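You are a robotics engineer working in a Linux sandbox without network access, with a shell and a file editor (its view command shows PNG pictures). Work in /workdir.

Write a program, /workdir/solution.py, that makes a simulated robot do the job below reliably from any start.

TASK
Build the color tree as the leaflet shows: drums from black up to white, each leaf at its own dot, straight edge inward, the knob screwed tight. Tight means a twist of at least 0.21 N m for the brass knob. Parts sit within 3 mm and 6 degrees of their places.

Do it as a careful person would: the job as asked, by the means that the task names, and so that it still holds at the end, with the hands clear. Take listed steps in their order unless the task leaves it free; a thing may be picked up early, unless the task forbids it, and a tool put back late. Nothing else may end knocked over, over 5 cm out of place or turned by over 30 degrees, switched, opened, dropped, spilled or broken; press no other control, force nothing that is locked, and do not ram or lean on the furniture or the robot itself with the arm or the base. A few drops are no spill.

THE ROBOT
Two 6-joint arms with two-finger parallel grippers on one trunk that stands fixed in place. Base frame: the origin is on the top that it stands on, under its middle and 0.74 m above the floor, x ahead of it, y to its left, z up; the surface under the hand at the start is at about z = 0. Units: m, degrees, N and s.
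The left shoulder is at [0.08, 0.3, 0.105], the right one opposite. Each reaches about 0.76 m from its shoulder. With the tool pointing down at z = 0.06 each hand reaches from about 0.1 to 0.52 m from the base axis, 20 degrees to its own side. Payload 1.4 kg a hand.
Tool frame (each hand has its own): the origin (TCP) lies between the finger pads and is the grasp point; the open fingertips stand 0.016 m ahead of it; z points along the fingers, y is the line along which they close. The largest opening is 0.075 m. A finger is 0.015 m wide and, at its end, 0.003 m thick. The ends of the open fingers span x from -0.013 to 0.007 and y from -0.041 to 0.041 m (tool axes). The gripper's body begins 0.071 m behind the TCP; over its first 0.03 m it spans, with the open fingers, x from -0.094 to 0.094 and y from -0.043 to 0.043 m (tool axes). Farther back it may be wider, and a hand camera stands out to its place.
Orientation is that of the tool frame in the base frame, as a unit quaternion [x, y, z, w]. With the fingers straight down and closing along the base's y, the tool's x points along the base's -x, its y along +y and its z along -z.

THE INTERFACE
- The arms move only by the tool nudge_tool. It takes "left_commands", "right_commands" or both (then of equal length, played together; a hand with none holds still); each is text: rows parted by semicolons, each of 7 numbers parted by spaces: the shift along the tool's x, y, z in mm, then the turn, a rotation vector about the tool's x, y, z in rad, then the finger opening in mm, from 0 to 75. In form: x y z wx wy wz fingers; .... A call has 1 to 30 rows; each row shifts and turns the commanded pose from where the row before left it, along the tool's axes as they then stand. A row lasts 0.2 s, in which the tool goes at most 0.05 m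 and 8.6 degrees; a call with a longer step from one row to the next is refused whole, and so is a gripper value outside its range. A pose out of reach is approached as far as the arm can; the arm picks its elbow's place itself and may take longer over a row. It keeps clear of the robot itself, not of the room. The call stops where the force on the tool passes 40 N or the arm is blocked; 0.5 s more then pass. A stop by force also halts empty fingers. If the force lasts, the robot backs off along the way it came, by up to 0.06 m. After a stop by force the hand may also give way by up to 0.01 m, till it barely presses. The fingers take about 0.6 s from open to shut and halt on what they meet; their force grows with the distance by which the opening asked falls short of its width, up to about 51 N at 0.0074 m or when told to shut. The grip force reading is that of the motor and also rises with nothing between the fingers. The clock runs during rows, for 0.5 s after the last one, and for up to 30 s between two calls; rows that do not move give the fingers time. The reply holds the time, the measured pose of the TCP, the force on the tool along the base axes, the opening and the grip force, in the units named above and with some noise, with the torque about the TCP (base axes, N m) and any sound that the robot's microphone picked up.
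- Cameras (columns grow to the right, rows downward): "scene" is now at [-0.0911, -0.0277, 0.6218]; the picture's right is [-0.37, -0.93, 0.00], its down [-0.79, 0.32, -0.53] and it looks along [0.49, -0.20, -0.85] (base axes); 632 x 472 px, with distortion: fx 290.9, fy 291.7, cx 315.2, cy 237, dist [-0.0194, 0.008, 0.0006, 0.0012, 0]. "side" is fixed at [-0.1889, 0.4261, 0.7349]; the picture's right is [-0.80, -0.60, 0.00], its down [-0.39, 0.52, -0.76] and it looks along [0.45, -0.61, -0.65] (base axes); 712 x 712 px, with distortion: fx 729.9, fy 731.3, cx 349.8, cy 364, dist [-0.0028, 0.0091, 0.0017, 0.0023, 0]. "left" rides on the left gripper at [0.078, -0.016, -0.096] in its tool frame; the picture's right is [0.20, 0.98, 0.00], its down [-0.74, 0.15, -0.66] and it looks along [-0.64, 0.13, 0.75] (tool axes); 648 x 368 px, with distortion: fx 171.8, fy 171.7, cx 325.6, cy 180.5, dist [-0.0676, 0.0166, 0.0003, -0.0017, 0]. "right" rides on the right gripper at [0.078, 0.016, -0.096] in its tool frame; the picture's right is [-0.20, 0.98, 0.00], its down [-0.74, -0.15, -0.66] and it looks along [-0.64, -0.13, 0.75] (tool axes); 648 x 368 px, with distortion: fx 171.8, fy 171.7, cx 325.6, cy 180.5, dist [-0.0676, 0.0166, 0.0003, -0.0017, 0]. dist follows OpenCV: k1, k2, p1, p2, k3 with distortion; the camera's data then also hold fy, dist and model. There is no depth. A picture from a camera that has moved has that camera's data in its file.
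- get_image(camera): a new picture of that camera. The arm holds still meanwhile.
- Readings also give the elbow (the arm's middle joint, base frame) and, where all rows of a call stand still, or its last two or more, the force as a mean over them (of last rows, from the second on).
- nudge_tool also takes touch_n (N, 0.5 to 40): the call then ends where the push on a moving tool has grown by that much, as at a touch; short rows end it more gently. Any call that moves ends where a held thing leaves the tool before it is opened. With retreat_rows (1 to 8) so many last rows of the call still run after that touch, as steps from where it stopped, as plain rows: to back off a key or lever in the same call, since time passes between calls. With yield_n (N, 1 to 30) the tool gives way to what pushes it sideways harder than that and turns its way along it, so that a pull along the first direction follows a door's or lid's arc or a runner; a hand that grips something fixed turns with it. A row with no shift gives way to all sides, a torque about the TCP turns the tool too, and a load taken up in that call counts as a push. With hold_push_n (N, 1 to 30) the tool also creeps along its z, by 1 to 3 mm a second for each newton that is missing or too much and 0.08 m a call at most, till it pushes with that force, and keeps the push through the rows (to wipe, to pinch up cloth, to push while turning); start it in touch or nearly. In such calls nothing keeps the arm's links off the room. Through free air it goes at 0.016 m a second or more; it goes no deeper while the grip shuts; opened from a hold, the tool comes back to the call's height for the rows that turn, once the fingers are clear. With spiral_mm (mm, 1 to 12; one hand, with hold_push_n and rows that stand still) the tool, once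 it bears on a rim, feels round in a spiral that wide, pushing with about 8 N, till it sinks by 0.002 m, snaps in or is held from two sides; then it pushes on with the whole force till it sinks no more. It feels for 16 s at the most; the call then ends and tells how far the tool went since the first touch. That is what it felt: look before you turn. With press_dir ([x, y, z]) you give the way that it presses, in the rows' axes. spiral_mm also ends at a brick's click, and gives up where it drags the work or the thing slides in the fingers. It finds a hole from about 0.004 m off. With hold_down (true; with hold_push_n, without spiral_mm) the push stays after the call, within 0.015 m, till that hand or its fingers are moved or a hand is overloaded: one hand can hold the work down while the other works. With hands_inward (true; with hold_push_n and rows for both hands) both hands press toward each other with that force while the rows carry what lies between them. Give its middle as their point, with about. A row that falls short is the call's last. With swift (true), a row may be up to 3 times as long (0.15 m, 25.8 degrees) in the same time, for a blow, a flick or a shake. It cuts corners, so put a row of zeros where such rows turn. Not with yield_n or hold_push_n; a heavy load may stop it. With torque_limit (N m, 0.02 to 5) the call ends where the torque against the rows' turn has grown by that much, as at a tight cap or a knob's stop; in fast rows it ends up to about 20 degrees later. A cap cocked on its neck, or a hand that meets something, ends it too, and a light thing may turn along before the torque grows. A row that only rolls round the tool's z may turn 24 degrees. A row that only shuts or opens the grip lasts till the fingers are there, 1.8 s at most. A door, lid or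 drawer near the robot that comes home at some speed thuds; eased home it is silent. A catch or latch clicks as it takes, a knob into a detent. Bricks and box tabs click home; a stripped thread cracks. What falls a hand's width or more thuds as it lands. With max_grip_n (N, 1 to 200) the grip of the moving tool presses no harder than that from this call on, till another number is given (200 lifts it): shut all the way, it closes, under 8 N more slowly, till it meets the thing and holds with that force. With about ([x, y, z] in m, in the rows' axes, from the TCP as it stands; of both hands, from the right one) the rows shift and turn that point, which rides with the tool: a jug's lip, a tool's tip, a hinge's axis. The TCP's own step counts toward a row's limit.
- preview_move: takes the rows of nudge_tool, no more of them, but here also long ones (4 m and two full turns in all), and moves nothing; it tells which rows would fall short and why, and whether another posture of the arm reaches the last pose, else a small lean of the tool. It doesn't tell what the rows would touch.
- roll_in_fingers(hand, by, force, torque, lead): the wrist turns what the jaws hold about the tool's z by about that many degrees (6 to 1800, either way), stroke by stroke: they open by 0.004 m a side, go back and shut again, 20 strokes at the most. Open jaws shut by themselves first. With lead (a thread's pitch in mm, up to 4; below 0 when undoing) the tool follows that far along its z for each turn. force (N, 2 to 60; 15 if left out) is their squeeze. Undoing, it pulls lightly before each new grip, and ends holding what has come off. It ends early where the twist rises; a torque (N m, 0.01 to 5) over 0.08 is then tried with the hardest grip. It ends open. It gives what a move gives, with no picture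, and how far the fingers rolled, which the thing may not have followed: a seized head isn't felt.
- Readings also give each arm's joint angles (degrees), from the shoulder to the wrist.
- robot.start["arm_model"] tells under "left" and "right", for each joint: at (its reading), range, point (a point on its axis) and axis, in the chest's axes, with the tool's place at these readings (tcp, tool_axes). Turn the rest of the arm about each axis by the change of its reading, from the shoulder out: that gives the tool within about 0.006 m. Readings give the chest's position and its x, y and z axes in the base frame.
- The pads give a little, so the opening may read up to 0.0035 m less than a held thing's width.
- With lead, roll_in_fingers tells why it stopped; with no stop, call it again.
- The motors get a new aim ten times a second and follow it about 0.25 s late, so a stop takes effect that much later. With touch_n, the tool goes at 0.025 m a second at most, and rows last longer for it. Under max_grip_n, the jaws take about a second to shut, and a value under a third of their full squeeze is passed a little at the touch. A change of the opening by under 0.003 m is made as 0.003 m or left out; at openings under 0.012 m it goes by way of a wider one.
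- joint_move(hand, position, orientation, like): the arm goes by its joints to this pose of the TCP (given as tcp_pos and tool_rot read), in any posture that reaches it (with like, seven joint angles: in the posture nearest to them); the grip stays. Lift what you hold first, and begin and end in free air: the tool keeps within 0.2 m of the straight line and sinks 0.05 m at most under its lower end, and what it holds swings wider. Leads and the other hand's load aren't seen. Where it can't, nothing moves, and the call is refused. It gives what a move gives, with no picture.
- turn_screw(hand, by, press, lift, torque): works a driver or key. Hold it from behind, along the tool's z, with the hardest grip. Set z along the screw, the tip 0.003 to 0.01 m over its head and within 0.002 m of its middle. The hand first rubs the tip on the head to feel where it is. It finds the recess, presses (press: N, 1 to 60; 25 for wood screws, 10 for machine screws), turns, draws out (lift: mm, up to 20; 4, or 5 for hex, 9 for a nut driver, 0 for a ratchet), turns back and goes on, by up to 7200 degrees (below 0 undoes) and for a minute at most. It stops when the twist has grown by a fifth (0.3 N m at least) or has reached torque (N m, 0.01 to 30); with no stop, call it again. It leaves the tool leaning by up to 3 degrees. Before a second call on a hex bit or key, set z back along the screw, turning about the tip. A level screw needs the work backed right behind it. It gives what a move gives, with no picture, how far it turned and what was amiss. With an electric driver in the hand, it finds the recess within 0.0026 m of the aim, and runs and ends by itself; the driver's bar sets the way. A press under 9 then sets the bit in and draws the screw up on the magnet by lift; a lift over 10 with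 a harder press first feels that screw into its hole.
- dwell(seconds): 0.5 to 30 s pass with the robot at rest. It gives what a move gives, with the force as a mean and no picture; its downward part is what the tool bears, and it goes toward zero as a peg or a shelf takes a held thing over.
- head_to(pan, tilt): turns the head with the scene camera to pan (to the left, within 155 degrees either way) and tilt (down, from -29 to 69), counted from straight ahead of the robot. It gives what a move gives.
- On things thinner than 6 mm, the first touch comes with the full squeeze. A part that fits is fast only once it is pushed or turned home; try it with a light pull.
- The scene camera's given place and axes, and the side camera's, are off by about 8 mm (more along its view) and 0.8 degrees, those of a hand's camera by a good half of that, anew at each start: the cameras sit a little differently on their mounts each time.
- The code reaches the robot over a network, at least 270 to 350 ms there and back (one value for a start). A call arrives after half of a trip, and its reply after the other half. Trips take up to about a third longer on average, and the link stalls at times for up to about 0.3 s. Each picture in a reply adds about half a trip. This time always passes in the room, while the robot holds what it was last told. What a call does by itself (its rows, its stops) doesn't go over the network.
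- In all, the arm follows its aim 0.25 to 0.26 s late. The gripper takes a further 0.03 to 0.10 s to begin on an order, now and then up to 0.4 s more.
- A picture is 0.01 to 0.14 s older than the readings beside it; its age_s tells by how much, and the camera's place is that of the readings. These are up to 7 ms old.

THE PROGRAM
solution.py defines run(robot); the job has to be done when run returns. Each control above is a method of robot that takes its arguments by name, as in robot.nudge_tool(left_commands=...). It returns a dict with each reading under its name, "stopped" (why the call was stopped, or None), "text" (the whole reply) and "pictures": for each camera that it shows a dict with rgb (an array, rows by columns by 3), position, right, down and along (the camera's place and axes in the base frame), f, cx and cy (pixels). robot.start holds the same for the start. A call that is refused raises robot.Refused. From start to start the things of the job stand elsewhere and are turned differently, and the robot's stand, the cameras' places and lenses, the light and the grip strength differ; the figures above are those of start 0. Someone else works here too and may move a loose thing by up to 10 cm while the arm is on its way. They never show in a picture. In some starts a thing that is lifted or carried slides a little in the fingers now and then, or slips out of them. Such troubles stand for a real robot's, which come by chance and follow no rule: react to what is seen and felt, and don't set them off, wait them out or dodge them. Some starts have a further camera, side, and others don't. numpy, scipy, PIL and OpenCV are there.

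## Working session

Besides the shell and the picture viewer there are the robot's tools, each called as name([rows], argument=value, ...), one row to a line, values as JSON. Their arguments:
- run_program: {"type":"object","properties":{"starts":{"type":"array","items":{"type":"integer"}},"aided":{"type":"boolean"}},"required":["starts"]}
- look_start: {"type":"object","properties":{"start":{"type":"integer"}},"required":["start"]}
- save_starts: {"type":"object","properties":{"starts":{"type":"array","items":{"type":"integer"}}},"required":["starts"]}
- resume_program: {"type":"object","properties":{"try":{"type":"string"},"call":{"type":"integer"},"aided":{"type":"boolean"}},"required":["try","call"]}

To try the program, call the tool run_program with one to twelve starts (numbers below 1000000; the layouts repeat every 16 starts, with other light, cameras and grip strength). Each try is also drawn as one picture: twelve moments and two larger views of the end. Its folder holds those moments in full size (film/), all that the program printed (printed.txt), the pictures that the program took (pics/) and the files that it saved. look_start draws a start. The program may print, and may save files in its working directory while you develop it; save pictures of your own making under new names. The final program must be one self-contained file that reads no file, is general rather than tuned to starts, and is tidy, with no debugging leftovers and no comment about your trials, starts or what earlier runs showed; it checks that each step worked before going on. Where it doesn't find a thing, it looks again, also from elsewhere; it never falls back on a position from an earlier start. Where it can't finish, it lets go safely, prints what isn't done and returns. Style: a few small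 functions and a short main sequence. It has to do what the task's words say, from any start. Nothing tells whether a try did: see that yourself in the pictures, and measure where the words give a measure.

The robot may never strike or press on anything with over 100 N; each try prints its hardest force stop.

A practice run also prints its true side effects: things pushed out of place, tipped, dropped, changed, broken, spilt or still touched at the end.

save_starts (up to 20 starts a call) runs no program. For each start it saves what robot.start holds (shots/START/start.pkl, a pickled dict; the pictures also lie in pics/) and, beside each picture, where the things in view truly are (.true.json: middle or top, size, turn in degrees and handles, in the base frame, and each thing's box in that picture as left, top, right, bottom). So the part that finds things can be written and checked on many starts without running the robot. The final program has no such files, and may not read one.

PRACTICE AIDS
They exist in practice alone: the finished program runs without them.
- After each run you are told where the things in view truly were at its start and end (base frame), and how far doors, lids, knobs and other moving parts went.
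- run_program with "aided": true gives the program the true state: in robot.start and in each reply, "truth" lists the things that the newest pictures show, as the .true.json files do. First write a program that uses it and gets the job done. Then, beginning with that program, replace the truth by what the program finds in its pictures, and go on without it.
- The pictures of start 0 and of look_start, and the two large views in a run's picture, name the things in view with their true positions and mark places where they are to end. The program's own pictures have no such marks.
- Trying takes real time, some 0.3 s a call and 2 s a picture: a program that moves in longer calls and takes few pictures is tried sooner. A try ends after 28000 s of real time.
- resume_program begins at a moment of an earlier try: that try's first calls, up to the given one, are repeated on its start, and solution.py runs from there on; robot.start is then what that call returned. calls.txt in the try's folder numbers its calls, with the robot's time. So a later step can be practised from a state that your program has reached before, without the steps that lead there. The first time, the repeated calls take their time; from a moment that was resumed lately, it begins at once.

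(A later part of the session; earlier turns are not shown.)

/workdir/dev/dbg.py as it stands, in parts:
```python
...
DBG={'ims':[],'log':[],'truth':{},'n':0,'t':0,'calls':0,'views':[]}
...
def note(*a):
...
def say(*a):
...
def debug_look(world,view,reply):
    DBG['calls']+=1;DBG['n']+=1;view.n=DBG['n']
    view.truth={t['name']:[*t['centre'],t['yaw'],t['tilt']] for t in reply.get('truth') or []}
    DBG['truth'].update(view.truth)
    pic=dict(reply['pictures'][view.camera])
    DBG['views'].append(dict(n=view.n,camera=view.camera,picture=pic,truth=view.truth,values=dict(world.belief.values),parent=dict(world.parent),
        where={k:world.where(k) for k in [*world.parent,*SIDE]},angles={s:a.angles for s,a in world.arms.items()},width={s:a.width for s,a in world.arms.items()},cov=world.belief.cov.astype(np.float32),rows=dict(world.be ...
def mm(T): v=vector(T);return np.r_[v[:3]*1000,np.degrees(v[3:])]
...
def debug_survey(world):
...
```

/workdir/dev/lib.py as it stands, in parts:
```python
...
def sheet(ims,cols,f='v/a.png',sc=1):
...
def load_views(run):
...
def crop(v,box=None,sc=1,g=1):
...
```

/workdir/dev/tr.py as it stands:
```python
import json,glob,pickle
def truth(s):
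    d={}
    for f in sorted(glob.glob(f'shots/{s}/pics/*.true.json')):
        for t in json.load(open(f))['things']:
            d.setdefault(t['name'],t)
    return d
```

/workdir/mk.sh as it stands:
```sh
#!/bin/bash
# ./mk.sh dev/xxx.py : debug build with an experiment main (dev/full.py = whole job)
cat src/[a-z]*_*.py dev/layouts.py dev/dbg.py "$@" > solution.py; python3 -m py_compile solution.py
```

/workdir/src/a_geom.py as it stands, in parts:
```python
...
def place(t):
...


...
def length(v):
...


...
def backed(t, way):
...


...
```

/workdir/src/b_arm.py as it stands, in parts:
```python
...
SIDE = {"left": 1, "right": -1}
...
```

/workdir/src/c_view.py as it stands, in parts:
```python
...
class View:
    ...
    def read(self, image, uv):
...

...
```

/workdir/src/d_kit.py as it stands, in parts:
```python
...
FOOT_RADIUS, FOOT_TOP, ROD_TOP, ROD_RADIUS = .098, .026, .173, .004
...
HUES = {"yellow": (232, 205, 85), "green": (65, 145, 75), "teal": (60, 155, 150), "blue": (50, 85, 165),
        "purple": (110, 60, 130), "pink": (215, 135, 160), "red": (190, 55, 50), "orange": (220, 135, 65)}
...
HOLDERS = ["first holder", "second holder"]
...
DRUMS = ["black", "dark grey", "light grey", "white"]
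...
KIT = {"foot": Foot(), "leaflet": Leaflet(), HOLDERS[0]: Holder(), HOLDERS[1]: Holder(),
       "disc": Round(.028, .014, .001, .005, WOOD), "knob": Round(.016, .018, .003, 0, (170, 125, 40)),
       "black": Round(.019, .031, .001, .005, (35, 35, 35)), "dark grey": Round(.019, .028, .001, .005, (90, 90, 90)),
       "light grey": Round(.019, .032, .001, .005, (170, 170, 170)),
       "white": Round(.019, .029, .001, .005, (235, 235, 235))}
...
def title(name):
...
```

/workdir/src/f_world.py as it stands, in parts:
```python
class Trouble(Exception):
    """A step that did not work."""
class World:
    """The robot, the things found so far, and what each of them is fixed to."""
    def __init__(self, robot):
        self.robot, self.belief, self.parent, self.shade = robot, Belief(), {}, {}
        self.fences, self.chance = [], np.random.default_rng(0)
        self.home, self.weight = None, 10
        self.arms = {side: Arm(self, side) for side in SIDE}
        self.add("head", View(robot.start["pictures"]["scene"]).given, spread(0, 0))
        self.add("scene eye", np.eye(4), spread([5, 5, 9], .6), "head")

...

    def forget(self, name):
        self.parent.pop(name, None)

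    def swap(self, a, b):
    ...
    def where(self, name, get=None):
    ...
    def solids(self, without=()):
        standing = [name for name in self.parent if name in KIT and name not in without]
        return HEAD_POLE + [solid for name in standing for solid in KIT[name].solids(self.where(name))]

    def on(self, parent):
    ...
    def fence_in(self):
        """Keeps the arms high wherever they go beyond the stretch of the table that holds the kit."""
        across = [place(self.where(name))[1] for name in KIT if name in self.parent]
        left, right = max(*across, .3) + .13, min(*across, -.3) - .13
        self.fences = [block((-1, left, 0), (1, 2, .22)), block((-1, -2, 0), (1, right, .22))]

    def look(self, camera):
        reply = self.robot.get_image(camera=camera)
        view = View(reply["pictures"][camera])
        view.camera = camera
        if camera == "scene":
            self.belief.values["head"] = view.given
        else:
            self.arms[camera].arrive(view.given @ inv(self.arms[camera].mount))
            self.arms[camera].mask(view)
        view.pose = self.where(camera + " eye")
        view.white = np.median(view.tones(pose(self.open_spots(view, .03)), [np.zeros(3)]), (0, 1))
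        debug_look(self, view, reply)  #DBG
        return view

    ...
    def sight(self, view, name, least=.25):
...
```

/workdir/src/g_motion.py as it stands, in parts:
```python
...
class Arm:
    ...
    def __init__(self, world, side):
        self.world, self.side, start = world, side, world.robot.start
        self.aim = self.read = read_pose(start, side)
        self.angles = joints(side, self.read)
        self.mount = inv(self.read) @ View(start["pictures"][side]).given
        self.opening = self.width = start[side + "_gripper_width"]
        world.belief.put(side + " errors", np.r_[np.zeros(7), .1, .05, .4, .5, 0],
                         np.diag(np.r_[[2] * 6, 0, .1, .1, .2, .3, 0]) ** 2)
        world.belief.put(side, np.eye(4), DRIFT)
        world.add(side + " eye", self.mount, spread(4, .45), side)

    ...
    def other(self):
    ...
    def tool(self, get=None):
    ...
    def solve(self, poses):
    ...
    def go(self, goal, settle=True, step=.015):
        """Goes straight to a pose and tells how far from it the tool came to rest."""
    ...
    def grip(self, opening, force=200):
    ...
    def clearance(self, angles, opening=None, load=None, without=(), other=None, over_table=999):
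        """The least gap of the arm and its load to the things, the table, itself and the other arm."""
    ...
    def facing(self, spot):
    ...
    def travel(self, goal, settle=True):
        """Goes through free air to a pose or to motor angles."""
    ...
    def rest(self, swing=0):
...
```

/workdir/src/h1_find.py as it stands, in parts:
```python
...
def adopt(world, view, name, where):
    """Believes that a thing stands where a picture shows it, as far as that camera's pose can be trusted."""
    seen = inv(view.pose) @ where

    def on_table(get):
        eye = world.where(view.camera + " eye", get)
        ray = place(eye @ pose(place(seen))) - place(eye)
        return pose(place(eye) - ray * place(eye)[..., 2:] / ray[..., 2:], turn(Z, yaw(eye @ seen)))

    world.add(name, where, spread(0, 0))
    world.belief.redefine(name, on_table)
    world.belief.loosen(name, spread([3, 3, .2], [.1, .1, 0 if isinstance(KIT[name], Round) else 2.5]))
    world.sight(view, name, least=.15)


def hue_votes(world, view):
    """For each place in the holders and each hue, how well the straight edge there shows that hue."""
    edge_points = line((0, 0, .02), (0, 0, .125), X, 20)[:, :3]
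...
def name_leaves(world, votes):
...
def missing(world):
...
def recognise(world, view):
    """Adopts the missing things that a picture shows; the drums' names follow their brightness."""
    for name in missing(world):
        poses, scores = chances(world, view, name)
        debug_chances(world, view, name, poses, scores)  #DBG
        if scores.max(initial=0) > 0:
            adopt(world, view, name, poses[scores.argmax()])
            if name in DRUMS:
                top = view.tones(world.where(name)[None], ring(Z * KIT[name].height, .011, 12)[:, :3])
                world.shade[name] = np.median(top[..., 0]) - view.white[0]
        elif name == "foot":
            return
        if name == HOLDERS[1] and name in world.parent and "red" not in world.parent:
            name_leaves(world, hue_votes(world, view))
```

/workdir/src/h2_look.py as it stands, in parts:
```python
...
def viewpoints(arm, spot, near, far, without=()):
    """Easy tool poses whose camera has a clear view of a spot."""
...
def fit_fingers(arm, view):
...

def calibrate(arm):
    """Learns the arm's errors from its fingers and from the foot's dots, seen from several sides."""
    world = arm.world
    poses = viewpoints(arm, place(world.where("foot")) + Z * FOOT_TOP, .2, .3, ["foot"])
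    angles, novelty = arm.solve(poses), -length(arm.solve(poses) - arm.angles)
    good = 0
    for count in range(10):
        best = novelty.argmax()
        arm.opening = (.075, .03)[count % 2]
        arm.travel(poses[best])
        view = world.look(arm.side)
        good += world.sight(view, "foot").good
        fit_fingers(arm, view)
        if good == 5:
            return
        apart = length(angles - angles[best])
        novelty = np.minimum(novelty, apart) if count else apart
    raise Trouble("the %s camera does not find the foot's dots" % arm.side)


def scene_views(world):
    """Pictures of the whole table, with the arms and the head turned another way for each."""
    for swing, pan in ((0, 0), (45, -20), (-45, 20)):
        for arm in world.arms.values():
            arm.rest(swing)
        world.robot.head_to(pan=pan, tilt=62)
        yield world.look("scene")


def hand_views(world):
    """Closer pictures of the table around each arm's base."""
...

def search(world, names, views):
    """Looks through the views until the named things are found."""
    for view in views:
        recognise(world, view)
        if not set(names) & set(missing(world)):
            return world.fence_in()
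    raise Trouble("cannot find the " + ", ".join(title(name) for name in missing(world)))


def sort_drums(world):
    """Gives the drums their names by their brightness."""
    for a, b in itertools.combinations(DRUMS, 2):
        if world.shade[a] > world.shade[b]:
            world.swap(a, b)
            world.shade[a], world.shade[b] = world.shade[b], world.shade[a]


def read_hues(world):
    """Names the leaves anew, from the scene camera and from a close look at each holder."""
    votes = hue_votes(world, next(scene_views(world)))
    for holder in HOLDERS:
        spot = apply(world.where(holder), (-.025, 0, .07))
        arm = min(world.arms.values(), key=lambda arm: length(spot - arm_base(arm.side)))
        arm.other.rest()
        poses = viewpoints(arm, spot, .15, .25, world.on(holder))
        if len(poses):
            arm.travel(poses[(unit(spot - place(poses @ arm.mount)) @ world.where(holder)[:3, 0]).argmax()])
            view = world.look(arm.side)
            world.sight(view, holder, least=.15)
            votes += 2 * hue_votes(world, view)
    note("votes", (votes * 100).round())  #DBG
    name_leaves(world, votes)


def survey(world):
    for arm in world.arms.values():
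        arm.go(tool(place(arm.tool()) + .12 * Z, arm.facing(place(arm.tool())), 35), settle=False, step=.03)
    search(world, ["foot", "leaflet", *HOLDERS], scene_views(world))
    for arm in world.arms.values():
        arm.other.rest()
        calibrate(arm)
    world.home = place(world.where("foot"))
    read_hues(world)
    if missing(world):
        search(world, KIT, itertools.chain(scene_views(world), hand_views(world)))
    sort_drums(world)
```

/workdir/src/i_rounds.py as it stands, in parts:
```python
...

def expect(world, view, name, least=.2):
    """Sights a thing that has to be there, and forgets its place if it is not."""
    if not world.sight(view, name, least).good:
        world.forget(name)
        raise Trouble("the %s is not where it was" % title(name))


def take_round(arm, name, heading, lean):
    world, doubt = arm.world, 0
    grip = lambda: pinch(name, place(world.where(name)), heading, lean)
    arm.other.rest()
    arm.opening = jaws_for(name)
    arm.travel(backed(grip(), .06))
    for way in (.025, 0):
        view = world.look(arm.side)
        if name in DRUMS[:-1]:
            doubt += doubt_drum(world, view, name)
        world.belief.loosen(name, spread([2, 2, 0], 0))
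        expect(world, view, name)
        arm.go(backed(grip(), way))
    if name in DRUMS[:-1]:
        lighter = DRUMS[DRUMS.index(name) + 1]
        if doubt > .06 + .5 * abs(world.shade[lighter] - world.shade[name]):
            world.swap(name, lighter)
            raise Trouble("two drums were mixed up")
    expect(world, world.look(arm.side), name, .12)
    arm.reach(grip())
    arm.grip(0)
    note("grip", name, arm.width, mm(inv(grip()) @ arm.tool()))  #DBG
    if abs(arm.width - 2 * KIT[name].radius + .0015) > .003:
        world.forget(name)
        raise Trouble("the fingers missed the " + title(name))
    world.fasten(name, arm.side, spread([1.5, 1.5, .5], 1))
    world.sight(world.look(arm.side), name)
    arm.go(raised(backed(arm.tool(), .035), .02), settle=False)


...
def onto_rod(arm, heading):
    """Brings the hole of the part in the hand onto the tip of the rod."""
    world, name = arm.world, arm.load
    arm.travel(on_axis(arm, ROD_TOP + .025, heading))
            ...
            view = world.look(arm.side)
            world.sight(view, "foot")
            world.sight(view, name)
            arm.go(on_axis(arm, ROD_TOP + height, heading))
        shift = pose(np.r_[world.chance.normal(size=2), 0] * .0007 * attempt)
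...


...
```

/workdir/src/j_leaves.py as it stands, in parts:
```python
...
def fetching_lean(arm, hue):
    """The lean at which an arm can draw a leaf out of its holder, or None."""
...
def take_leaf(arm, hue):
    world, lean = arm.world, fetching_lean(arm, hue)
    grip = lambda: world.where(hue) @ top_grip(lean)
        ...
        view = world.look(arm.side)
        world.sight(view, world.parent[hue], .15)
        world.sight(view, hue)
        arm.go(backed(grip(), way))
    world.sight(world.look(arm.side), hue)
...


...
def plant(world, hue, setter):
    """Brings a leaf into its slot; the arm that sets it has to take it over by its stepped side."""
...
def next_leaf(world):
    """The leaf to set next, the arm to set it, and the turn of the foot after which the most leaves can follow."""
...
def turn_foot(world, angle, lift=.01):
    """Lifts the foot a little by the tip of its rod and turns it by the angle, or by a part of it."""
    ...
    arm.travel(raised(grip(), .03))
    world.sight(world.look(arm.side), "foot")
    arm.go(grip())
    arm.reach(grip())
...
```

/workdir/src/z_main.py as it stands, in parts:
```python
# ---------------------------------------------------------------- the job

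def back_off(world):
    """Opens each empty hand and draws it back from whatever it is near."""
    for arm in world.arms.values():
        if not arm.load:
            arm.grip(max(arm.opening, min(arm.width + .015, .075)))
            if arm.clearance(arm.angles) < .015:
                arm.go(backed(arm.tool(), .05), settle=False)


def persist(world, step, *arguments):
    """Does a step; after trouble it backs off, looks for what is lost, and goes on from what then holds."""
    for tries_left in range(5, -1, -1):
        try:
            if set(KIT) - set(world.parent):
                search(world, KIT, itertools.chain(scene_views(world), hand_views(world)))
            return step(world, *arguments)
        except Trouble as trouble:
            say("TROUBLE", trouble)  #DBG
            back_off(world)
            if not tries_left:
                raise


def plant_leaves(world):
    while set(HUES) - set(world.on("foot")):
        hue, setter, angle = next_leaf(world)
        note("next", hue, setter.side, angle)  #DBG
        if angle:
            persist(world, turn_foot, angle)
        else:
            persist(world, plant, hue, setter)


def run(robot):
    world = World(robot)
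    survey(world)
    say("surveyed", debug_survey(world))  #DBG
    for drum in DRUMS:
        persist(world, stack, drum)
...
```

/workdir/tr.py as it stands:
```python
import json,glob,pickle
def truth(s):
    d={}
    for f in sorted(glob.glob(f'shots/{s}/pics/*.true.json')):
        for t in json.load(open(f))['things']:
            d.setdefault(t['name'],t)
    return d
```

```bash
cd /workdir && cut -c1-200 runs/017_start0/log.txt | head -70; ls runs/017_start0
```

```text
[2s c1]      left at [398. 294. 227.] err [-1.5 -0.3 -1.2] 0.9 F [0.8 0.3 0.9] M [0.02, 0.05, -0.01] w 0.075 0.000
[5s c2]      right at [ 162. -539.  242.] err [-0.1  2.7 -6.9] 1.9 F [ 0.5  0.  -0.3] M [0.03, 0.01, 0.04] w 0.075 0.100
[8s c3]      left at [234. 362. 380.] err [ 4.9  0.3 -1.2] 1.0 F [-0.6  0.8 -0.7] M [0.02, -0.04, 0.0] w 0.075 0.100
[10s c4]      right at [ 231. -364.  380.] err [ 1.6 -1.8 -1.6] 0.3 F [ 1.   1.  -0.8] M [-0.01, -0.04, -0.03] w 0.075 0.000
[10s c5]   find foot 0.33 next -9.00 [ 285.  -178.3    0. ] 178.000
[10s c5]   fit 1 s foot 0.53/176  inn [-1.3 -0.1 -1.5 -0.6  0.1 -0.9]  vs truth [ 2.2 -7.2 -2. ] [-0.6  0.1 -0.1] tilt 0
[10s c5]   find leaflet 0.40 next 0.10 [ 537. -206.    0.] 0.000
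[10s c5]   fit 1 s leaflet 0.36/40  inn [ 0.5  0.5  0.1 -0.   0.   0.8] 
[10s c5]   find first holder 0.20 next 0.15 [ 398.8 -430.6    0. ] 33.000
[10s c5]   fit 1 s first holder 0.29/69  inn [ 0.3  0.2 -0.2  0.  -0.   1.6] 
[10s c5]   find second holder 0.15 next -0.17 [437.2  33.    0. ] 24.000
[10s c5]   fit 1 s second holder 0.33/69  inn [ 0.3  3.   0.   0.  -0.  -0.1] 
[10s c5]   find disc 0.22 next -0.31 [240. 172.   0.] -153.000
[10s c5]   fit 1 s disc 0.52/60  inn [-0.7  0.1 -0.1  0.   0.   0. ]  vs truth [  2.7 -12.8  -0.1]  tilt 0
[10s c5]   find knob 0.28 next -0.38 [ 294. -587.    0.] 123.000
[10s c5]   fit 1 s knob 0.46/50  inn [-1.4  0.6 -0.6 -0.  -0.1 -0. ]  vs truth [-1.8 -9.5 -0.6]  tilt 0
[10s c5]   find black 0.37 next 0.32 [231. -41.   0.] 173.000
[10s c5]   fit 1 s black 0.54/68  inn [-0.1  1.2 -0.4  0.1  0.1  0. ]  vs truth [-33.1 302.8  -0.9]  tilt 0
[10s c5]   find dark grey 0.32 next 0.26 [126.  46.   0.] -168.000
[10s c5]   fit 1 s dark grey 0.44/64  inn [-1.6 -0.4 -0.9  0.1  0.1 -0. ]  vs truth [  2.5 -12.3  -0.9]  tilt 0
[10s c5]   find light grey 0.25 next 0.18 [ 249. -434.    0.] 128.000
[10s c5]   fit 1 s light grey 0.50/68  inn [-1.3 -0.1 -0.2 -0.   0.  -0. ]  vs truth [ -0.1 -10.9  -0.2]  tilt 0
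[10s c5]   find white 0.20 next -0.08 [ 261. -356.    0.] 135.000
[10s c5]   fit 1 s white 0.59/66  inn [-2.4 -1.2  0.2  0.  -0.   0. ]  vs truth [  33.6 -326.9   -0.3]  tilt 0
[30s c6]      left at [313. -35. 166.] err [-0.6  0.8 -0.7] 0.1 F [-0.7  0.7 -0.9] M [0.02, 0.02, 0.01] w 0.075 0.000
[30s c7]   fit 2 l foot 0.47/176  inn [ 4.9 14.1 17.8  3.6  0.2  2. ]  vs truth [ -5.3 -26.1  17.3] [3.6 0.2 1.9] tilt 0
[30s c7]   fit 2 l left 0.56/60  inn [-4.8 -0.9 -1.7 -0.1 -0.   0.2] 
[37s c8]      left at [ 199. -204.  116.] err [-0.4  0.3 -0.1] 0.2 F [-0.2 -1.4  0.6] M [0.04, 0.01, 0.03] w 0.030 0.000
[37s c9]   fit 3 l foot 0.47/176  inn [ 8.5  4.  -6.7  1.2 -0.4 -0.2]  vs truth [-14.6 -11.   -7.2] [ 1.2 -0.3  0.1] tilt 0
[37s c9]   fit 3 l left 0.58/60  inn [-0.3  0.1  0.   0.1  0.   0.1] 
[45s c10]      left at [ 380. -161.  102.] err [-1.6  0.8 -5. ] 0.9 F [-0.2  0.7 -0.4] M [0.01, -0.02, 0.02] w 0.075 0.100
[46s c11]      left at [ 378. -162.  104.] err [0.5 0.6 2.9] 0.2 F [-3.   3.1 -0.4] M [-0.03, -0.02, -0.01] w 0.075 0.000
[46s c12]   fit 4 l foot 0.39/176  inn [-3.5  3.4 -4.1  0.   0.3 -0.5]  vs truth [-5.1 -1.6 -4.6] [ 0.   0.2 -0. ] tilt 0
[46s c12]   fit 4 l left 0.46/60  inn [-0.1 -0.2  0.4  0.   0.   0.1] 
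[54s c13]      left at [202. -57. 158.] err [ 0.5  0.1 -2.5] 0.4 F [-0.3 -0.1  1.5] M [-0.01, -0.01, 0.01] w 0.030 0.200
[54s c14]   fit 5 l foot 0.03/176 BAD inn [-0.  -0.1  0.  -0.  -0.   0.1]  vs truth [45.7 35.8 -0.5] [ 0.  -0.1  0.5] tilt 0
[54s c14]   fit 5 l left 0.64/60  inn [-0.1 -0.  -0.   0.1 -0.   0. ] 
[61s c15]      left at [252. -69. 167.] err [-1.2  0.1  0.2] 0.4 F [-1.5  1.7 -1.9] M [0.02, -0.04, -0.03] w 0.075 0.100
[61s c16]   fit 6 l foot 0.07/176 BAD inn [-1.6  3.6  4.   0.5  0.2  0.4]  vs truth [46.9 32.   3.5] [0.5 0.1 0.8] tilt 0
[61s c16]   fit 6 l left 0.53/60  inn [-0.  -0.2 -0.   0.   0.   0.1] 
[68s c17]      left at [ 153. -210.  198.] err [ 0.9 -1.6  3.7] 0.7 F [ 0.3 -0.3  0.8] M [0.0, 0.01, 0.01] w 0.030 0.100
[68s c18]   fit 7 l foot 0.02/176 BAD inn [ 0.4  1.4 -0.2  0.2 -0.   0. ]  vs truth [45.  34.3 -0.7] [ 0.2 -0.1  0.4] tilt 0
[68s c18]   fit 7 l left 0.37/60  inn [ 0.1 -0.1  0.   0.  -0.  -0. ] 
[73s c19]      left at [235. -46. 128.] err [-0.  -0.1 -1.8] 0.3 F [ 0.5 -0.2  0.6] M [-0.01, -0.01, 0.0] w 0.075 0.000
[73s c20]   fit 8 l foot 0.08/176 BAD inn [-0.3  2.2  4.8  0.5  0.2  0. ]  vs truth [45.7 33.5  4.3] [0.5 0.1 0.4] tilt 0
[73s c20]   fit 8 l left 0.67/60  inn [-0.1 -0.1  0.  -0.  -0.   0.1] 
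[77s c21]      left at [ 275. -112.  159.] err [ 0.2  1.  -3.1] 0.4 F [ 0.7  0.4 -0.9] M [-0.02, -0.03, 0.03] w 0.030 0.000
[77s c22]   fit 9 l foot 0.01/153 BAD inn [-0.3  0.   0.1  0.   0.   0. ]  vs truth [45.8 35.7 -0.4] [ 0.  -0.1  0.4] tilt 0
[77s c22]   fit 9 l left 0.54/60  inn [ 0.  0. -0.  0. -0.  0.] 
[82s c23]      left at [ 226. -126.  186.] err [-1.5 -0.3  0.9] 0.4 F [ 0.1  0.6 -0.1] M [0.04, 0.01, -0.02] w 0.075 0.000
[82s c24]   fit 10 l foot 0.02/176 BAD inn [ 0.4  0.  -0.   0.  -0.  -0. ]  vs truth [45.  35.7 -0.5] [ 0.  -0.1  0.4] tilt 0
[82s c24]   fit 10 l left 0.47/60  inn [ 0.1 -0.1  0.1 -0.   0.   0.1] 
[88s c25]      left at [ 255. -130.  100.] err [ 0.4  0.9 -2.1] 0.7 F [ 0.   0.6 -0.5] M [0.03, -0.02, -0.01] w 0.030 0.000
[88s c26]   fit 11 l foot 0.04/176 BAD inn [ 0.6 -0.2  0.6  0.1  0.1 -0.1]  vs truth [44.9 35.9  0.1] [ 0.1 -0.   0.3] tilt 0
[88s c26]   fit 11 l left 0.59/60  inn [-0.   0.  -0.1  0.   0.   0. ] 
[88s c26] Traceback (most recent call last):
  File "solution.py", line 1783, in run
    try: f(robot)
         ~^^^^^^^
  File "solution.py", line 1698, in run
    survey(world)
    ~~~~~~^^^^^^^
  File "solution.py", line 1175, in survey
    calibrate(arm)
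    ~~~~~~~~~^^^^^
  File "solution.py", line 1111, in calibrate
    raise Trouble("the %s camera does not find the foot's dots" % arm.side)
<run_path>.Trouble: the left camera does not find the foot's dots

[88s c26] cpu 14.010
calls.txt
film
film.png
fits00.jpg
fits01.jpg
log.txt
pics
printed.txt
replies.pkl
solution.py
views.pkl
```

View /workdir/runs/017_start0/film.png

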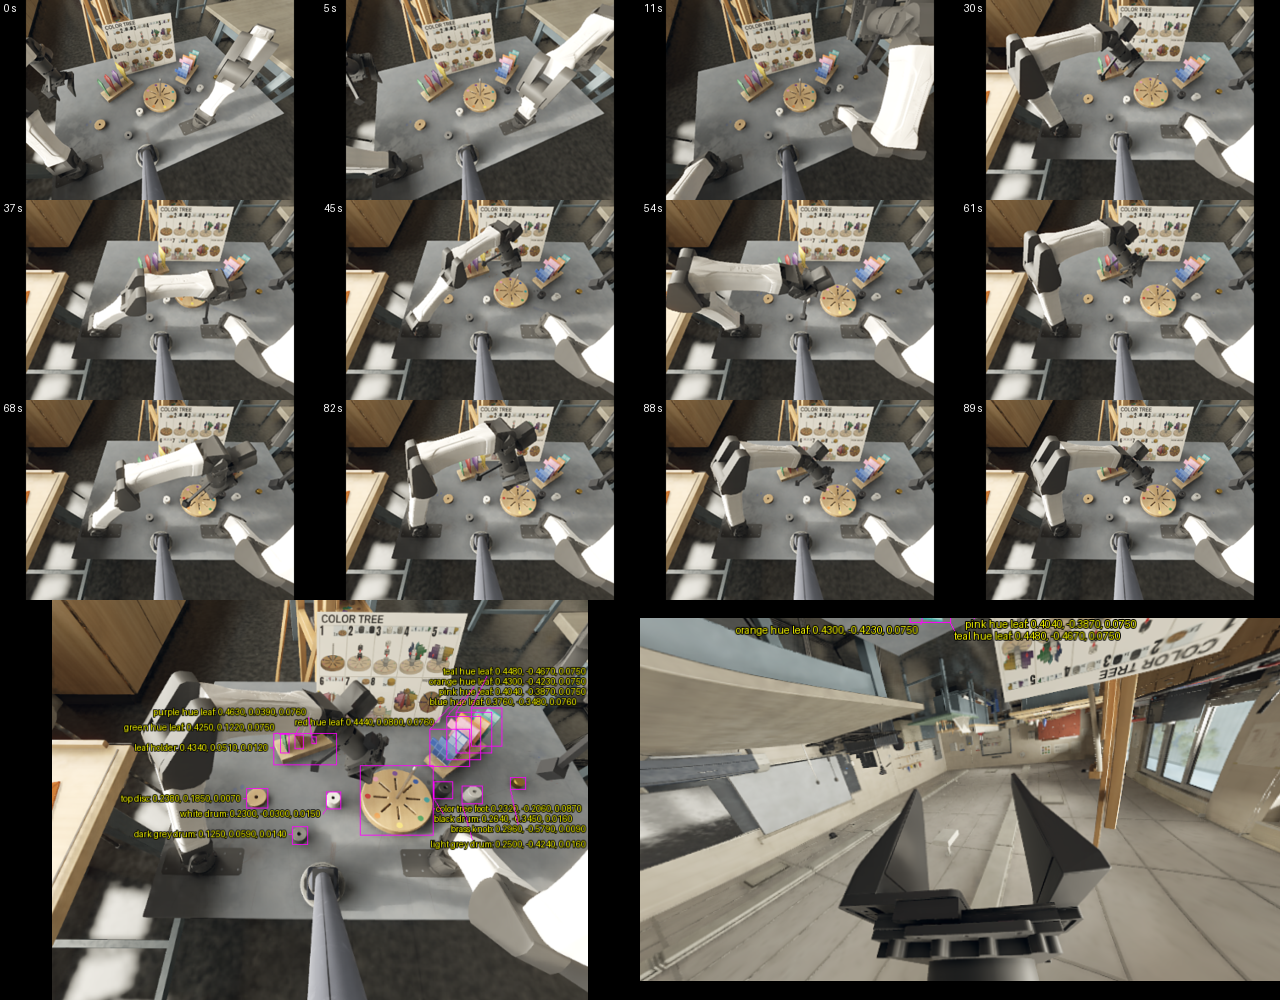

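```bash
cd /workdir
python3 - <<'E'
import re
def sub(f,a,b,n=1):
    s=open(f).read(); assert s.count(a)>=1,(f,a); open(f,'w').write(s.replace(a,b) if n==0 else s.replace(a,b,n))
sub('src/f_world.py','''    def forget(self, name):
        self.parent.pop(name, None)
''','''    def known(self, name):
        return name in (None, *SIDE) or name in self.parent and self.known(self.parent[name])

    def forget(self, name):
        """Gives up a thing's place; the arms keep off the spot where it stood till it is found again."""
        if not self.parent[name]:
            self.fences += [solid for part in [name, *self.on(name)] for solid in KIT[part].solids(self.where(part))]
        del self.parent[name]
''')
sub('src/f_world.py','standing = [name for name in self.parent if name in KIT and name not in without]','standing = [name for name in KIT if self.known(name) and name not in without]')
sub('src/f_world.py','for name in KIT if name in self.parent]\n        left','for name in KIT if self.known(name)]\n        left')
sub('src/f_world.py','''        debug_look(self, view, reply)  #DBG
''','''        self.camera = camera
        debug_look(self, view, reply)  #DBG
''')
sub('src/f_world.py','self.home, self.weight = None, 10','self.home, self.weight, self.camera = None, 10, "scene"')
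s=open('src/f_world.py').read()
s=s.rstrip('\n')+'''

    def expect(self, view, name, least=.2):
        """Sights a thing that has to be there, and forgets its place if it is not."""
        if not self.sight(view, name, least).good:
            self.forget(name)
            raise Trouble("the %s is not where it was" % title(name))


'''
open('src/f_world.py','w').write(s)
sub('src/i_rounds.py','''def expect(world, view, name, least=.2):
    """Sights a thing that has to be there, and forgets its place if it is not."""
    if not world.sight(view, name, least).good:
        world.forget(name)
        raise Trouble("the %s is not where it was" % title(name))


''','')
sub('src/i_rounds.py','expect(world, ','world.expect(',0)
sub('src/i_rounds.py','''            world.sight(view, "foot")
            world.sight(view, name)
''','''            world.expect(view, "foot")
            world.sight(view, name)
''')
sub('src/j_leaves.py','''        world.sight(view, "foot")
        world.sight(view, hue)
        arm.go(tool_at(out''','''        world.expect(view, "foot")
        world.sight(view, hue)
        arm.go(tool_at(out''')
sub('src/j_leaves.py','''    world.sight(world.look(arm.side), "foot")
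    arm.go(grip())''','''    world.expect(world.look(arm.side), "foot")
    arm.go(grip())''')
sub('src/j_leaves.py','''    view = world.look(arm.side)
    world.sight(view, "foot")
    say("turned"''','''    view = world.look(arm.side)
    world.expect(view, "foot")
    say("turned"''')
sub('src/j_leaves.py','''        world.sight(view, world.parent[hue], .15)
        world.sight(view, hue)
''','''        world.sight(view, holder, .15)
        if not world.sight(view, hue).good:
            world.forget(holder)
            raise Trouble("the %s leaf is not where it was" % hue)
''')
sub('src/j_leaves.py','world, lean = arm.world, fetching_lean(arm, hue)','world, lean, holder = arm.world, fetching_lean(arm, hue), arm.world.parent[hue]')
sub('src/h1_find.py','''        if name == HOLDERS[1] and name in world.parent and "red" not in world.parent:
            name_leaves(world, hue_votes(world, view))
''','')
sub('src/h1_find.py','''                world.shade[name] = np.median(top[..., 0]) - view.white[0]
''','''                world.shade.setdefault(name, np.median(top[..., 0]) - view.white[0])
''')
sub('src/h1_find.py','''    world.sight(view, name, least=.15)

''','''    world.sight(view, name, least=.15)
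    if name == "foot":
        world.home = place(world.where(name))

''')
sub('src/g_motion.py','''        self.opening = self.width = start[side + "_gripper_width"]
''','''        self.opening = self.width = start[side + "_gripper_width"]
        self.calibrated_at = []
''')
s=open('src/h2_look.py').read()
a=s.index('def calibrate');b=s.index('def scene_views')
s=s[:a]+'''def calibrate(world, arm):
    """Learns the arm's errors from its fingers and from the foot's dots, seen from five different sides."""
    arm.other.rest()
    poses = viewpoints(arm, place(world.where("foot")) + Z * FOOT_TOP, .2, .3, ["foot"])
    angles, seen = arm.solve(poses), arm.calibrated_at
    while len(seen) < 5:
        best = np.argmax(length(angles[:, None] - seen).min(1) if seen else -length(angles - arm.angles))
        arm.opening = (.075, .03)[len(seen) % 2]
        arm.travel(poses[best])
        view = world.look(arm.side)
        world.expect(view, "foot", .25)
        fit_fingers(arm, view)
        seen.append(angles[best])


'''+s[b:]
a=s.index('def search');b=s.index('def sort_drums')
s=s[:a]+'''def search(world, names, views):
    """Looks through the views until the named things are found."""
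    while set(names) & set(missing(world)):
        view = next(views, None)
        if view is None:
            raise Trouble("cannot find the " + ", ".join(title(name) for name in missing(world)))
        recognise(world, view)
    world.fence_in()


def views_nearest_first(world):
    return itertools.chain(map(world.look, {world.camera: 0, "scene": 0}), scene_views(world), hand_views(world))


'''+s[b:]
a=s.index('def survey')
s=s[:a]
s=s.replace('''            world.sight(view, holder, least=.15)
''','''            world.expect(view, holder, least=.15)
''')
open('src/h2_look.py','w').write(s)
open('src/z_main.py','w').write('''# ---------------------------------------------------------------- the job

FURNISHINGS = ["foot", "leaflet", *HOLDERS]


def back_off(world):
    """Opens each empty hand and draws it back from whatever it is near."""
    for arm in world.arms.values():
        if not arm.load and arm.clearance(arm.angles) < .015:
            arm.grip(max(arm.opening, min(arm.width + .015, .075)))
            arm.go(backed(arm.tool(), .05), settle=False)


def persist(world, step, *arguments, needs=KIT):
    """Does a step; after trouble it backs off, looks for what is lost, and goes on from what then holds."""
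    for tries_left in range(5, -1, -1):
        try:
            search(world, needs, views_nearest_first(world))
            return step(world, *arguments)
        except Trouble as trouble:
            say("TROUBLE", trouble)  #DBG
            back_off(world)
            if not tries_left:
                raise


def survey(world):
    for arm in world.arms.values():
        arm.go(tool(place(arm.tool()) + .12 * Z, arm.facing(place(arm.tool())), 35), settle=False, step=.03)
    name_leaves(world, np.eye(len(HUES)))
    search(world, FURNISHINGS, scene_views(world))
    for arm in world.arms.values():
        persist(world, calibrate, arm, needs=FURNISHINGS)
    persist(world, read_hues, needs=FURNISHINGS)
    persist(world, sort_drums)


def leaf_step(world):
    """Sets the next leaf, or turns the foot toward where it can be set."""
    hue, setter, angle = next_leaf(world)
    note("next", hue, setter.side, angle)  #DBG
    if angle:
        turn_foot(world, angle)
    else:
        plant(world, hue, setter)


def run(robot):
    world = World(robot)
    survey(world)
    say("surveyed", debug_survey(world))  #DBG
    for drum in DRUMS:
        persist(world, stack, drum)
    while set(HUES) - set(world.on("foot")):
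        persist(world, leaf_step)
    persist(world, stack, "disc")
    persist(world, screw_on, "knob")
    for arm in world.arms.values():
        arm.rest()
    world.look("scene")  #DBG
''')
sub('dev/dbg.py',"for k in [*world.parent,*SIDE]}","for k in [*world.parent,*SIDE] if world.known(k)}")
E
./mk.sh dev/full.py
```

```text
(no output)
```

run_program(starts=[0], aided=true)

```text
start 0: the program ran to its end; ended at 1961 s after 742 calls; force stops 0; side effects: ct crown is still touched; picture: runs/018_start0/film.png
truly, at the start (base frame, m): color tree foot middle [0.284, -0.171, 0.087], turned 177.0 degrees; black drum middle [0.264, -0.345, 0.016], turned 128.0 degrees; dark grey drum middle [0.125, 0.059, 0.014], turned 165.0 degrees; light grey drum middle [0.25, -0.424, 0.016], turned 37.0 degrees; white drum middle [0.23, -0.03, 0.015], turned 175.0 degrees; green hue leaf middle [0.425, 0.122, 0.075], turned 24.0 degrees; red hue leaf middle [0.444, 0.08, 0.076], turned 24.0 degrees; purple hue leaf middle [0.463, 0.039, 0.076], turned 24.0 degrees; yellow hue leaf middle [0.482, -0.003, 0.075], turned 24.0 degrees; blue hue leaf middle [0.376, -0.348, 0.076], turned 35.0 degrees; pink hue leaf middle [0.404, -0.387, 0.075], turned 34.0 degrees; orange hue leaf middle [0.43, -0.423, 0.075], turned 35.0 degrees; teal hue leaf middle [0.448, -0.467, 0.075], turned 35.0 degrees; top disc middle [0.238, 0.185, 0.007], turned -54.0 degrees; brass knob middle [0.296, -0.579, 0.009], turned 91.0 degrees; leaf holder middle [0.434, 0.051, 0.012], turned -66.0 degrees
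truly, at the end (base frame, m): color tree foot middle [0.261, -0.194, 0.087], turned -166.0 degrees; black drum middle [0.262, -0.194, 0.042], turned -144.0 degrees; dark grey drum middle [0.262, -0.194, 0.071], turned -125.0 degrees; light grey drum middle [0.261, -0.194, 0.101], turned 121.0 degrees; white drum middle [0.262, -0.194, 0.132], turned 137.0 degrees; green hue leaf middle [0.228, -0.251, 0.078], turned -121.0 degrees; red hue leaf middle [0.245, -0.13, 0.078], turned 104.0 degrees; purple hue leaf middle [0.325, -0.177, 0.078], turned 14.0 degrees; yellow hue leaf middle [0.197, -0.21, 0.078], turned -166.0 degrees; blue hue leaf middle [0.318, -0.227, 0.078], turned -31.0 degrees; pink hue leaf middle [0.295, -0.137, 0.078], turned 59.0 degrees; orange hue leaf middle [0.204, -0.16, 0.078], turned 149.0 degrees; teal hue leaf middle [0.275, -0.247, 0.078], turned -76.0 degrees; top disc middle [-0.06, -0.17, 0.096], turned 3.0 degrees; brass knob middle [0.296, -0.579, 0.009], turned 91.0 degrees; set square middle [0.069, 0.619, 0.187], turned 104.0 degrees
truly, parts that move: corner table narrow drawer slides from 0 (shut) to 375 (open) mm: 0 at the start, 0 to 0 on the way, 0 at the end
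[127s c36] surveyed [ 6.  7. 15.  9.  3. 12.  5.  8.  8. 13. 10.  7. 11.  8. 12.]
[351s c128] turned -120.000 13.042 [-4.8 -2.2  0. ] 58.612 [0.277, -0.19, 0.087, 57.0, 0]
[443s c167] set green [ 0.  -0.  -0.6  0.2  0.4 -0. ] true [ 0.3 -0.8 -0.   0. ] tilt 1
[550s c211] set teal [ 0.2 -0.  -0.3 -0.3  0.3 -0.1] true [-0.  -0.9 -0.  -0. ] tilt 1
[591s c223] turned -72.000 13.042 [-7.7 -3.4  0. ] -13.674 [0.274, -0.191, 0.087, -16.0, 0]
[687s c263] set blue [-0.   0.1 -0.4 -0.4  0.1 -0.2] true [-0.6  0.4 -0.  -0. ] tilt 0
[793s c306] set purple [ 0.   0.1 -0.1 -0.   0.1 -0.2] true [-0.8  1.  -0.   0. ] tilt 0
[808s c310] TROUBLE the foot is not where it was
[866s c331] turned -120.000 14.140 [-10.7   2.2   0. ] -132.541 [0.262, -0.187, 0.087, -135.0, 0]
[901s c343] turned -64.000 14.140 [-8.8 -1.7 -0. ] 164.169 [0.263, -0.191, 0.087, 162.0, 0]
[994s c384] set yellow [ 0.1 -0.  -0.2 -0.1 -0.2  0.2] true [ 0.1  0.4 -0.  -0. ] tilt 1
[1099s c428] set red [ 0.1 -0.1 -0.3 -0.1  0.3 -0. ] true [ 0.1  0.4 -0.   0. ] tilt 1
[1200s c470] set orange [-0.   0.2 -0.4 -0.1  0.1 -0.2] true [ 0.2 -0.1 -0.   0. ] tilt 1
[1239s c482] turned 32.000 15.076 [-11.3  -4.1  -0. ] -163.778 [0.261, -0.194, 0.087, -166.0, 0]
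[1334s c524] set pink [ 0. -0.  0.  0.  0.  0.] true [ 0.4  0.2 -0.   0. ] tilt 1
[1371s c538] TROUBLE the foot is not where it was
[1486s c576] TROUBLE cannot find the foot
[1604s c612] TROUBLE cannot find the foot
[1725s c649] TROUBLE cannot find the foot
[1843s c686] TROUBLE cannot find the foot
[1960s c723] TROUBLE cannot find the foot
[1960s c723] Traceback (most recent call last):
  File "solution.py", line 1791, in run
    try: f(robot)
         ~^^^^^^^
  File "solution.py", line 1711, in run
    persist(world, stack, "disc")
    ~~~~~~~^^^^^^^^^^^^^^^^^^^^^^
  File "solution.py", line 1673, in persist
    search(world, needs, views_nearest_first(world))
    ~~~~~~^^^^^^^^^^^^^^^^^^^^^^^^^^^^^^^^^^^^^^^^^^
  File "solution.py", line 1149, in search
    raise Trouble("cannot find the " + ", ".join(title(name) for name in missing(world)))
<run_path>.Trouble: cannot find the foot

[1960s c723] cpu 86.438
```

```bash
cd /workdir && grep -n "fit .* foot" runs/018_start0/log.txt | awk '{print $1,$4,$5,$7,$8}' | tr '\n' ';' | sed 's/[0-9]*:\[//g' | cut -c1-3000; echo; grep -n -B8 "TROUBLE the foot" runs/018_start0/log.txt | cut -c1-190
```

```text
10s 1 s 0.54/176 inn;29s 2 l 0.46/176 inn;36s 3 l 0.46/176 inn;46s 4 l 0.38/176 inn;53s 5 l 0.41/176 inn;60s 6 l 0.41/176 inn;71s 7 r 0.55/176 inn;79s 8 r 0.41/176 inn;88s 9 r 0.25/176 inn;96s 10 r 0.52/176 inn;103s 11 r 0.52/176 inn;156s 19 r 0.61/92 inn;160s 20 r 0.58/106 inn;204s 26 l 0.58/72 inn;207s 27 l 0.52/99 inn;252s 33 r 0.63/123 inn;256s 34 r 0.64/128 inn;294s 40 r 0.62/109 inn;298s 41 r 0.62/109 inn;316s 43 r 0.53/96 inn;351s 44 r 0.48/94 inn;412s 55 l 0.44/140 inn;417s 56 l 0.38/143 inn;420s 57 l 0.34/143 inn;443s 58 l 0.46/144 inn;520s 69 l 0.47/99 inn;525s 70 l 0.47/95 inn;528s 71 l 0.44/94 inn;550s 72 l 0.51/93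 inn;564s 73 r 0.50/94 inn;591s 74 r 0.49/95 inn;657s 85 l 0.46/96 inn;661s 86 l 0.41/89 inn;665s 87 l 0.44/90 inn;687s 88 l 0.48/93 inn;764s 99 l 0.35/93 inn;768s 100 l 0.40/90 inn;772s 101 l 0.35/90 inn;793s 102 l 0.42/90 inn;808s 103 r 0.00/0 BAD;822s 107 s 0.60/90 inn;833s 108 r 0.41/45 inn;866s 109 r 0.34/46 inn;875s 110 r 0.54/76 inn;901s 111 r 0.50/72 inn;965s 122 l 0.41/90 inn;969s 123 l 0.37/90 inn;973s 124 l 0.37/90 inn;994s 125 l 0.36/89 inn;1069s 136 l 0.38/78 inn;1074s 137 l 0.35/80 inn;1077s 138 l 0.35/81 inn;1099s 139 l 0.35/80 inn;1170s 150 l 0.43/38 inn;1174s 151 l 0.33/33 inn;1178s 152 l 0.34/34 inn;1200s 153 l 0.40/35 inn;1212s 154 r 0.37/19 inn;1239s 155 r 0.46/21 inn;1305s 166 l 0.42/32 inn;1309s 167 l 0.37/32 inn;1313s 168 l 0.35/34 inn;1334s 169 l 0.39/34 inn;1371s 174 r 0.13/13 BAD;

448-[793s c306]   fit 102 l purple 0.25/76  inn [-0.   0.5 -0.2  0.   0.1 -0.3]  vs truth [ 2.2  4.7 -0.1] [0.  0.  2.1] tilt 0
449-[793s c306] set purple [ 0.   0.1 -0.1 -0.   0.1 -0.2] true [-0.8  1.  -0.   0. ] tilt 0
450-[793s c306] next yellow left 176
451-[793s c306] stroke right 35 -32.292 120.000 [ 277.  -186.     0.1   -0.     0.   -13.6]
452-[801s c307]      left at [228. 365. 384.] err [-1.2  3.4  2.3] 1.2 F [-0.8  0.6  1.5] M [0.02, -0.02, -0.06] w 0.020 0.100
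453-[802s c308]      left at [228. 365. 384.] err [-1.1  3.4  2.3] 1.0 F [-0.4  0.   0.7] M [-0.02, 0.01, -0.03] w 0.020 0.100
454-[808s c309]      right at [ 271. -195.  199.] err [-0.7 -0.4  0.1] 0.3 F [-0.3  0.6 -0.4] M [0.02, 0.03, -0.01] w 0.028 0.100
455-[808s c310]   fit 103 r foot 0.00/0 BAD inn [ 0.  0.  0.  0. -0. -0.] 
456:[808s c310] TROUBLE the foot is not where it was
--
761-[1357s c532]   fit 172 r disc 0.17/58  inn [ 0.3 -0.   0.6  0.   0.  -0. ]  vs truth [-8.5  9.5  0.6]  tilt 0
762-[1360s c533]      right at [242. 180.  25.] err [0.8 0.4 3. ] 0.6 F [-0.9 -2.1 -0.7] M [0.03, -0.04, 0.0] w 0.074 0.000
763-[1362s c534]      right at [242. 180.  26.] err [0.9 0.4 3.3] 0.5 F [0.2 0.3 0.5] M [-0.04, -0.01, 0.0] w 0.054 50.600
764-[1362s c534] grip disc 0.054 [-1.9 -0.8 -3.  -0.2 -0.4  0.3]
765-[1362s c535]   fit 173 r disc 0.25/45 BAD inn [-0.6  1.5  1.  -0.1  0.2  0. ]  vs truth [-9.6  9.2  1.6]  tilt 0
766-[1364s c536]      right at [238. 167.  68.] err [  1.2  -1.1 -11.1] 1.0 F [ 0.4 -1.1 -0.2] M [0.07, 0.0, -0.02] w 0.054 50.700
767-[1371s c537]      right at [ 259. -201.  218.] err [ 0.2 -1.1 -0.8] 0.2 F [-0.8  0.4 -0.7] M [-0.02, 0.01, 0.05] w 0.054 51.200
768-[1371s c538]   fit 174 r foot 0.13/13 BAD inn [-0.3  0.2 -0.   0.   0.   0. ]  vs truth [ 3.2  5.4 -0.5] [0.  0.  2.4] tilt 0
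769:[1371s c538] TROUBLE the foot is not where it was
```

View /workdir/runs/018_start0/film.png

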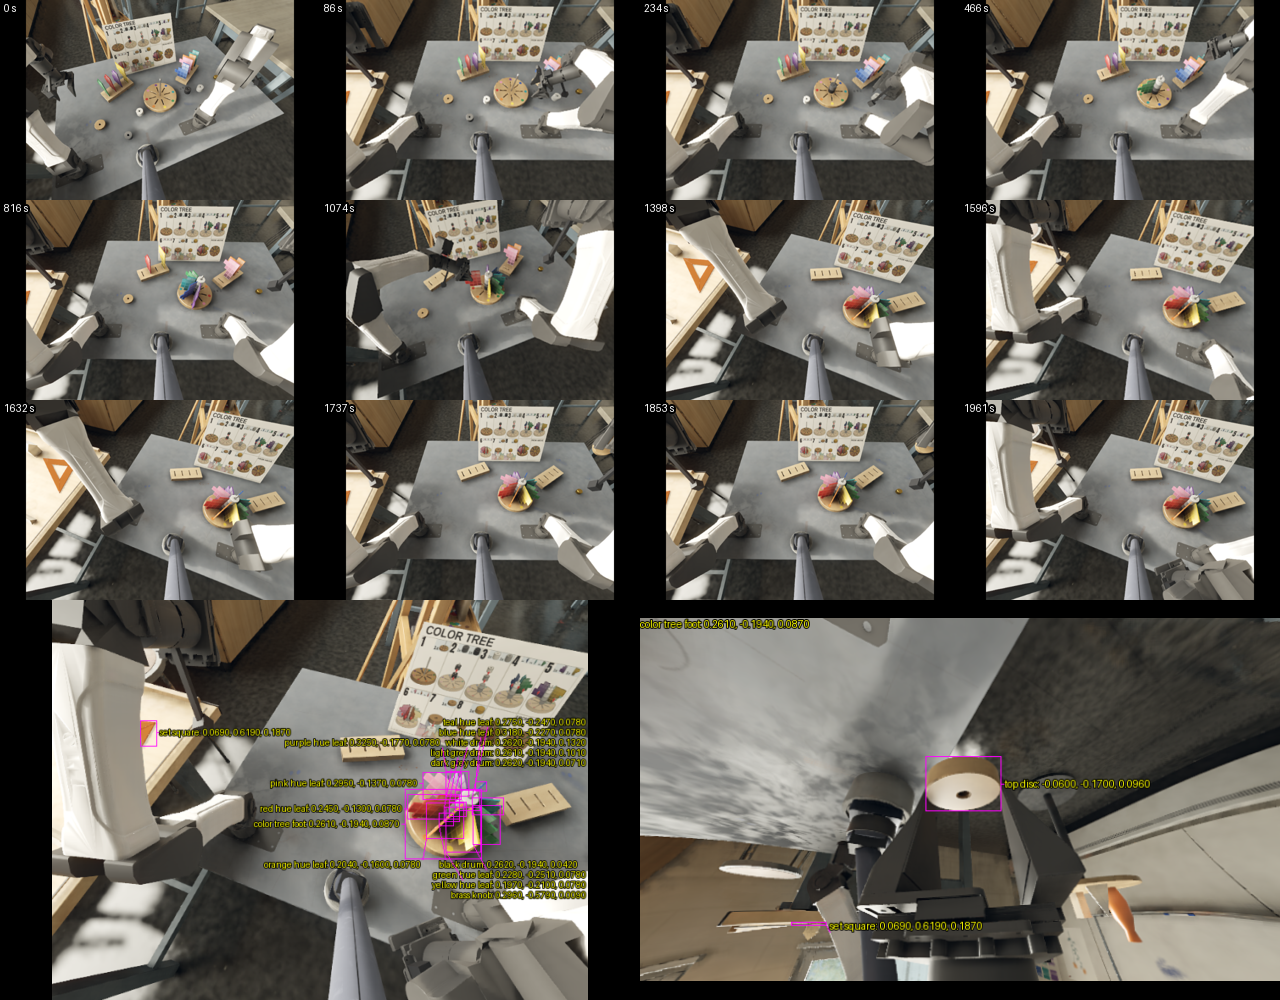

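```bash
cd /workdir && ls -l --time-style=full-iso runs/018_start0/solution.py runs/018_start0/log.txt solution.py | cut -c30-; cat > dev/t26.py <<'E'
from lib import *
V=load_views(sys.argv[1])
sheet([crop(V[int(n)],None if V[int(n)]['camera']!='scene' else (0,50,632,418))[:368,:632] for n in sys.argv[2:]],2)
E
python3 dev/t26.py 018_start0 103 154 174 175 168 173
```

```text
30 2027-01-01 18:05:33.147425869 +0000 runs/018_start0/log.txt
43 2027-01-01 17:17:52.806394135 +0000 runs/018_start0/solution.py
43 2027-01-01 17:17:39.004763843 +0000 solution.py
```

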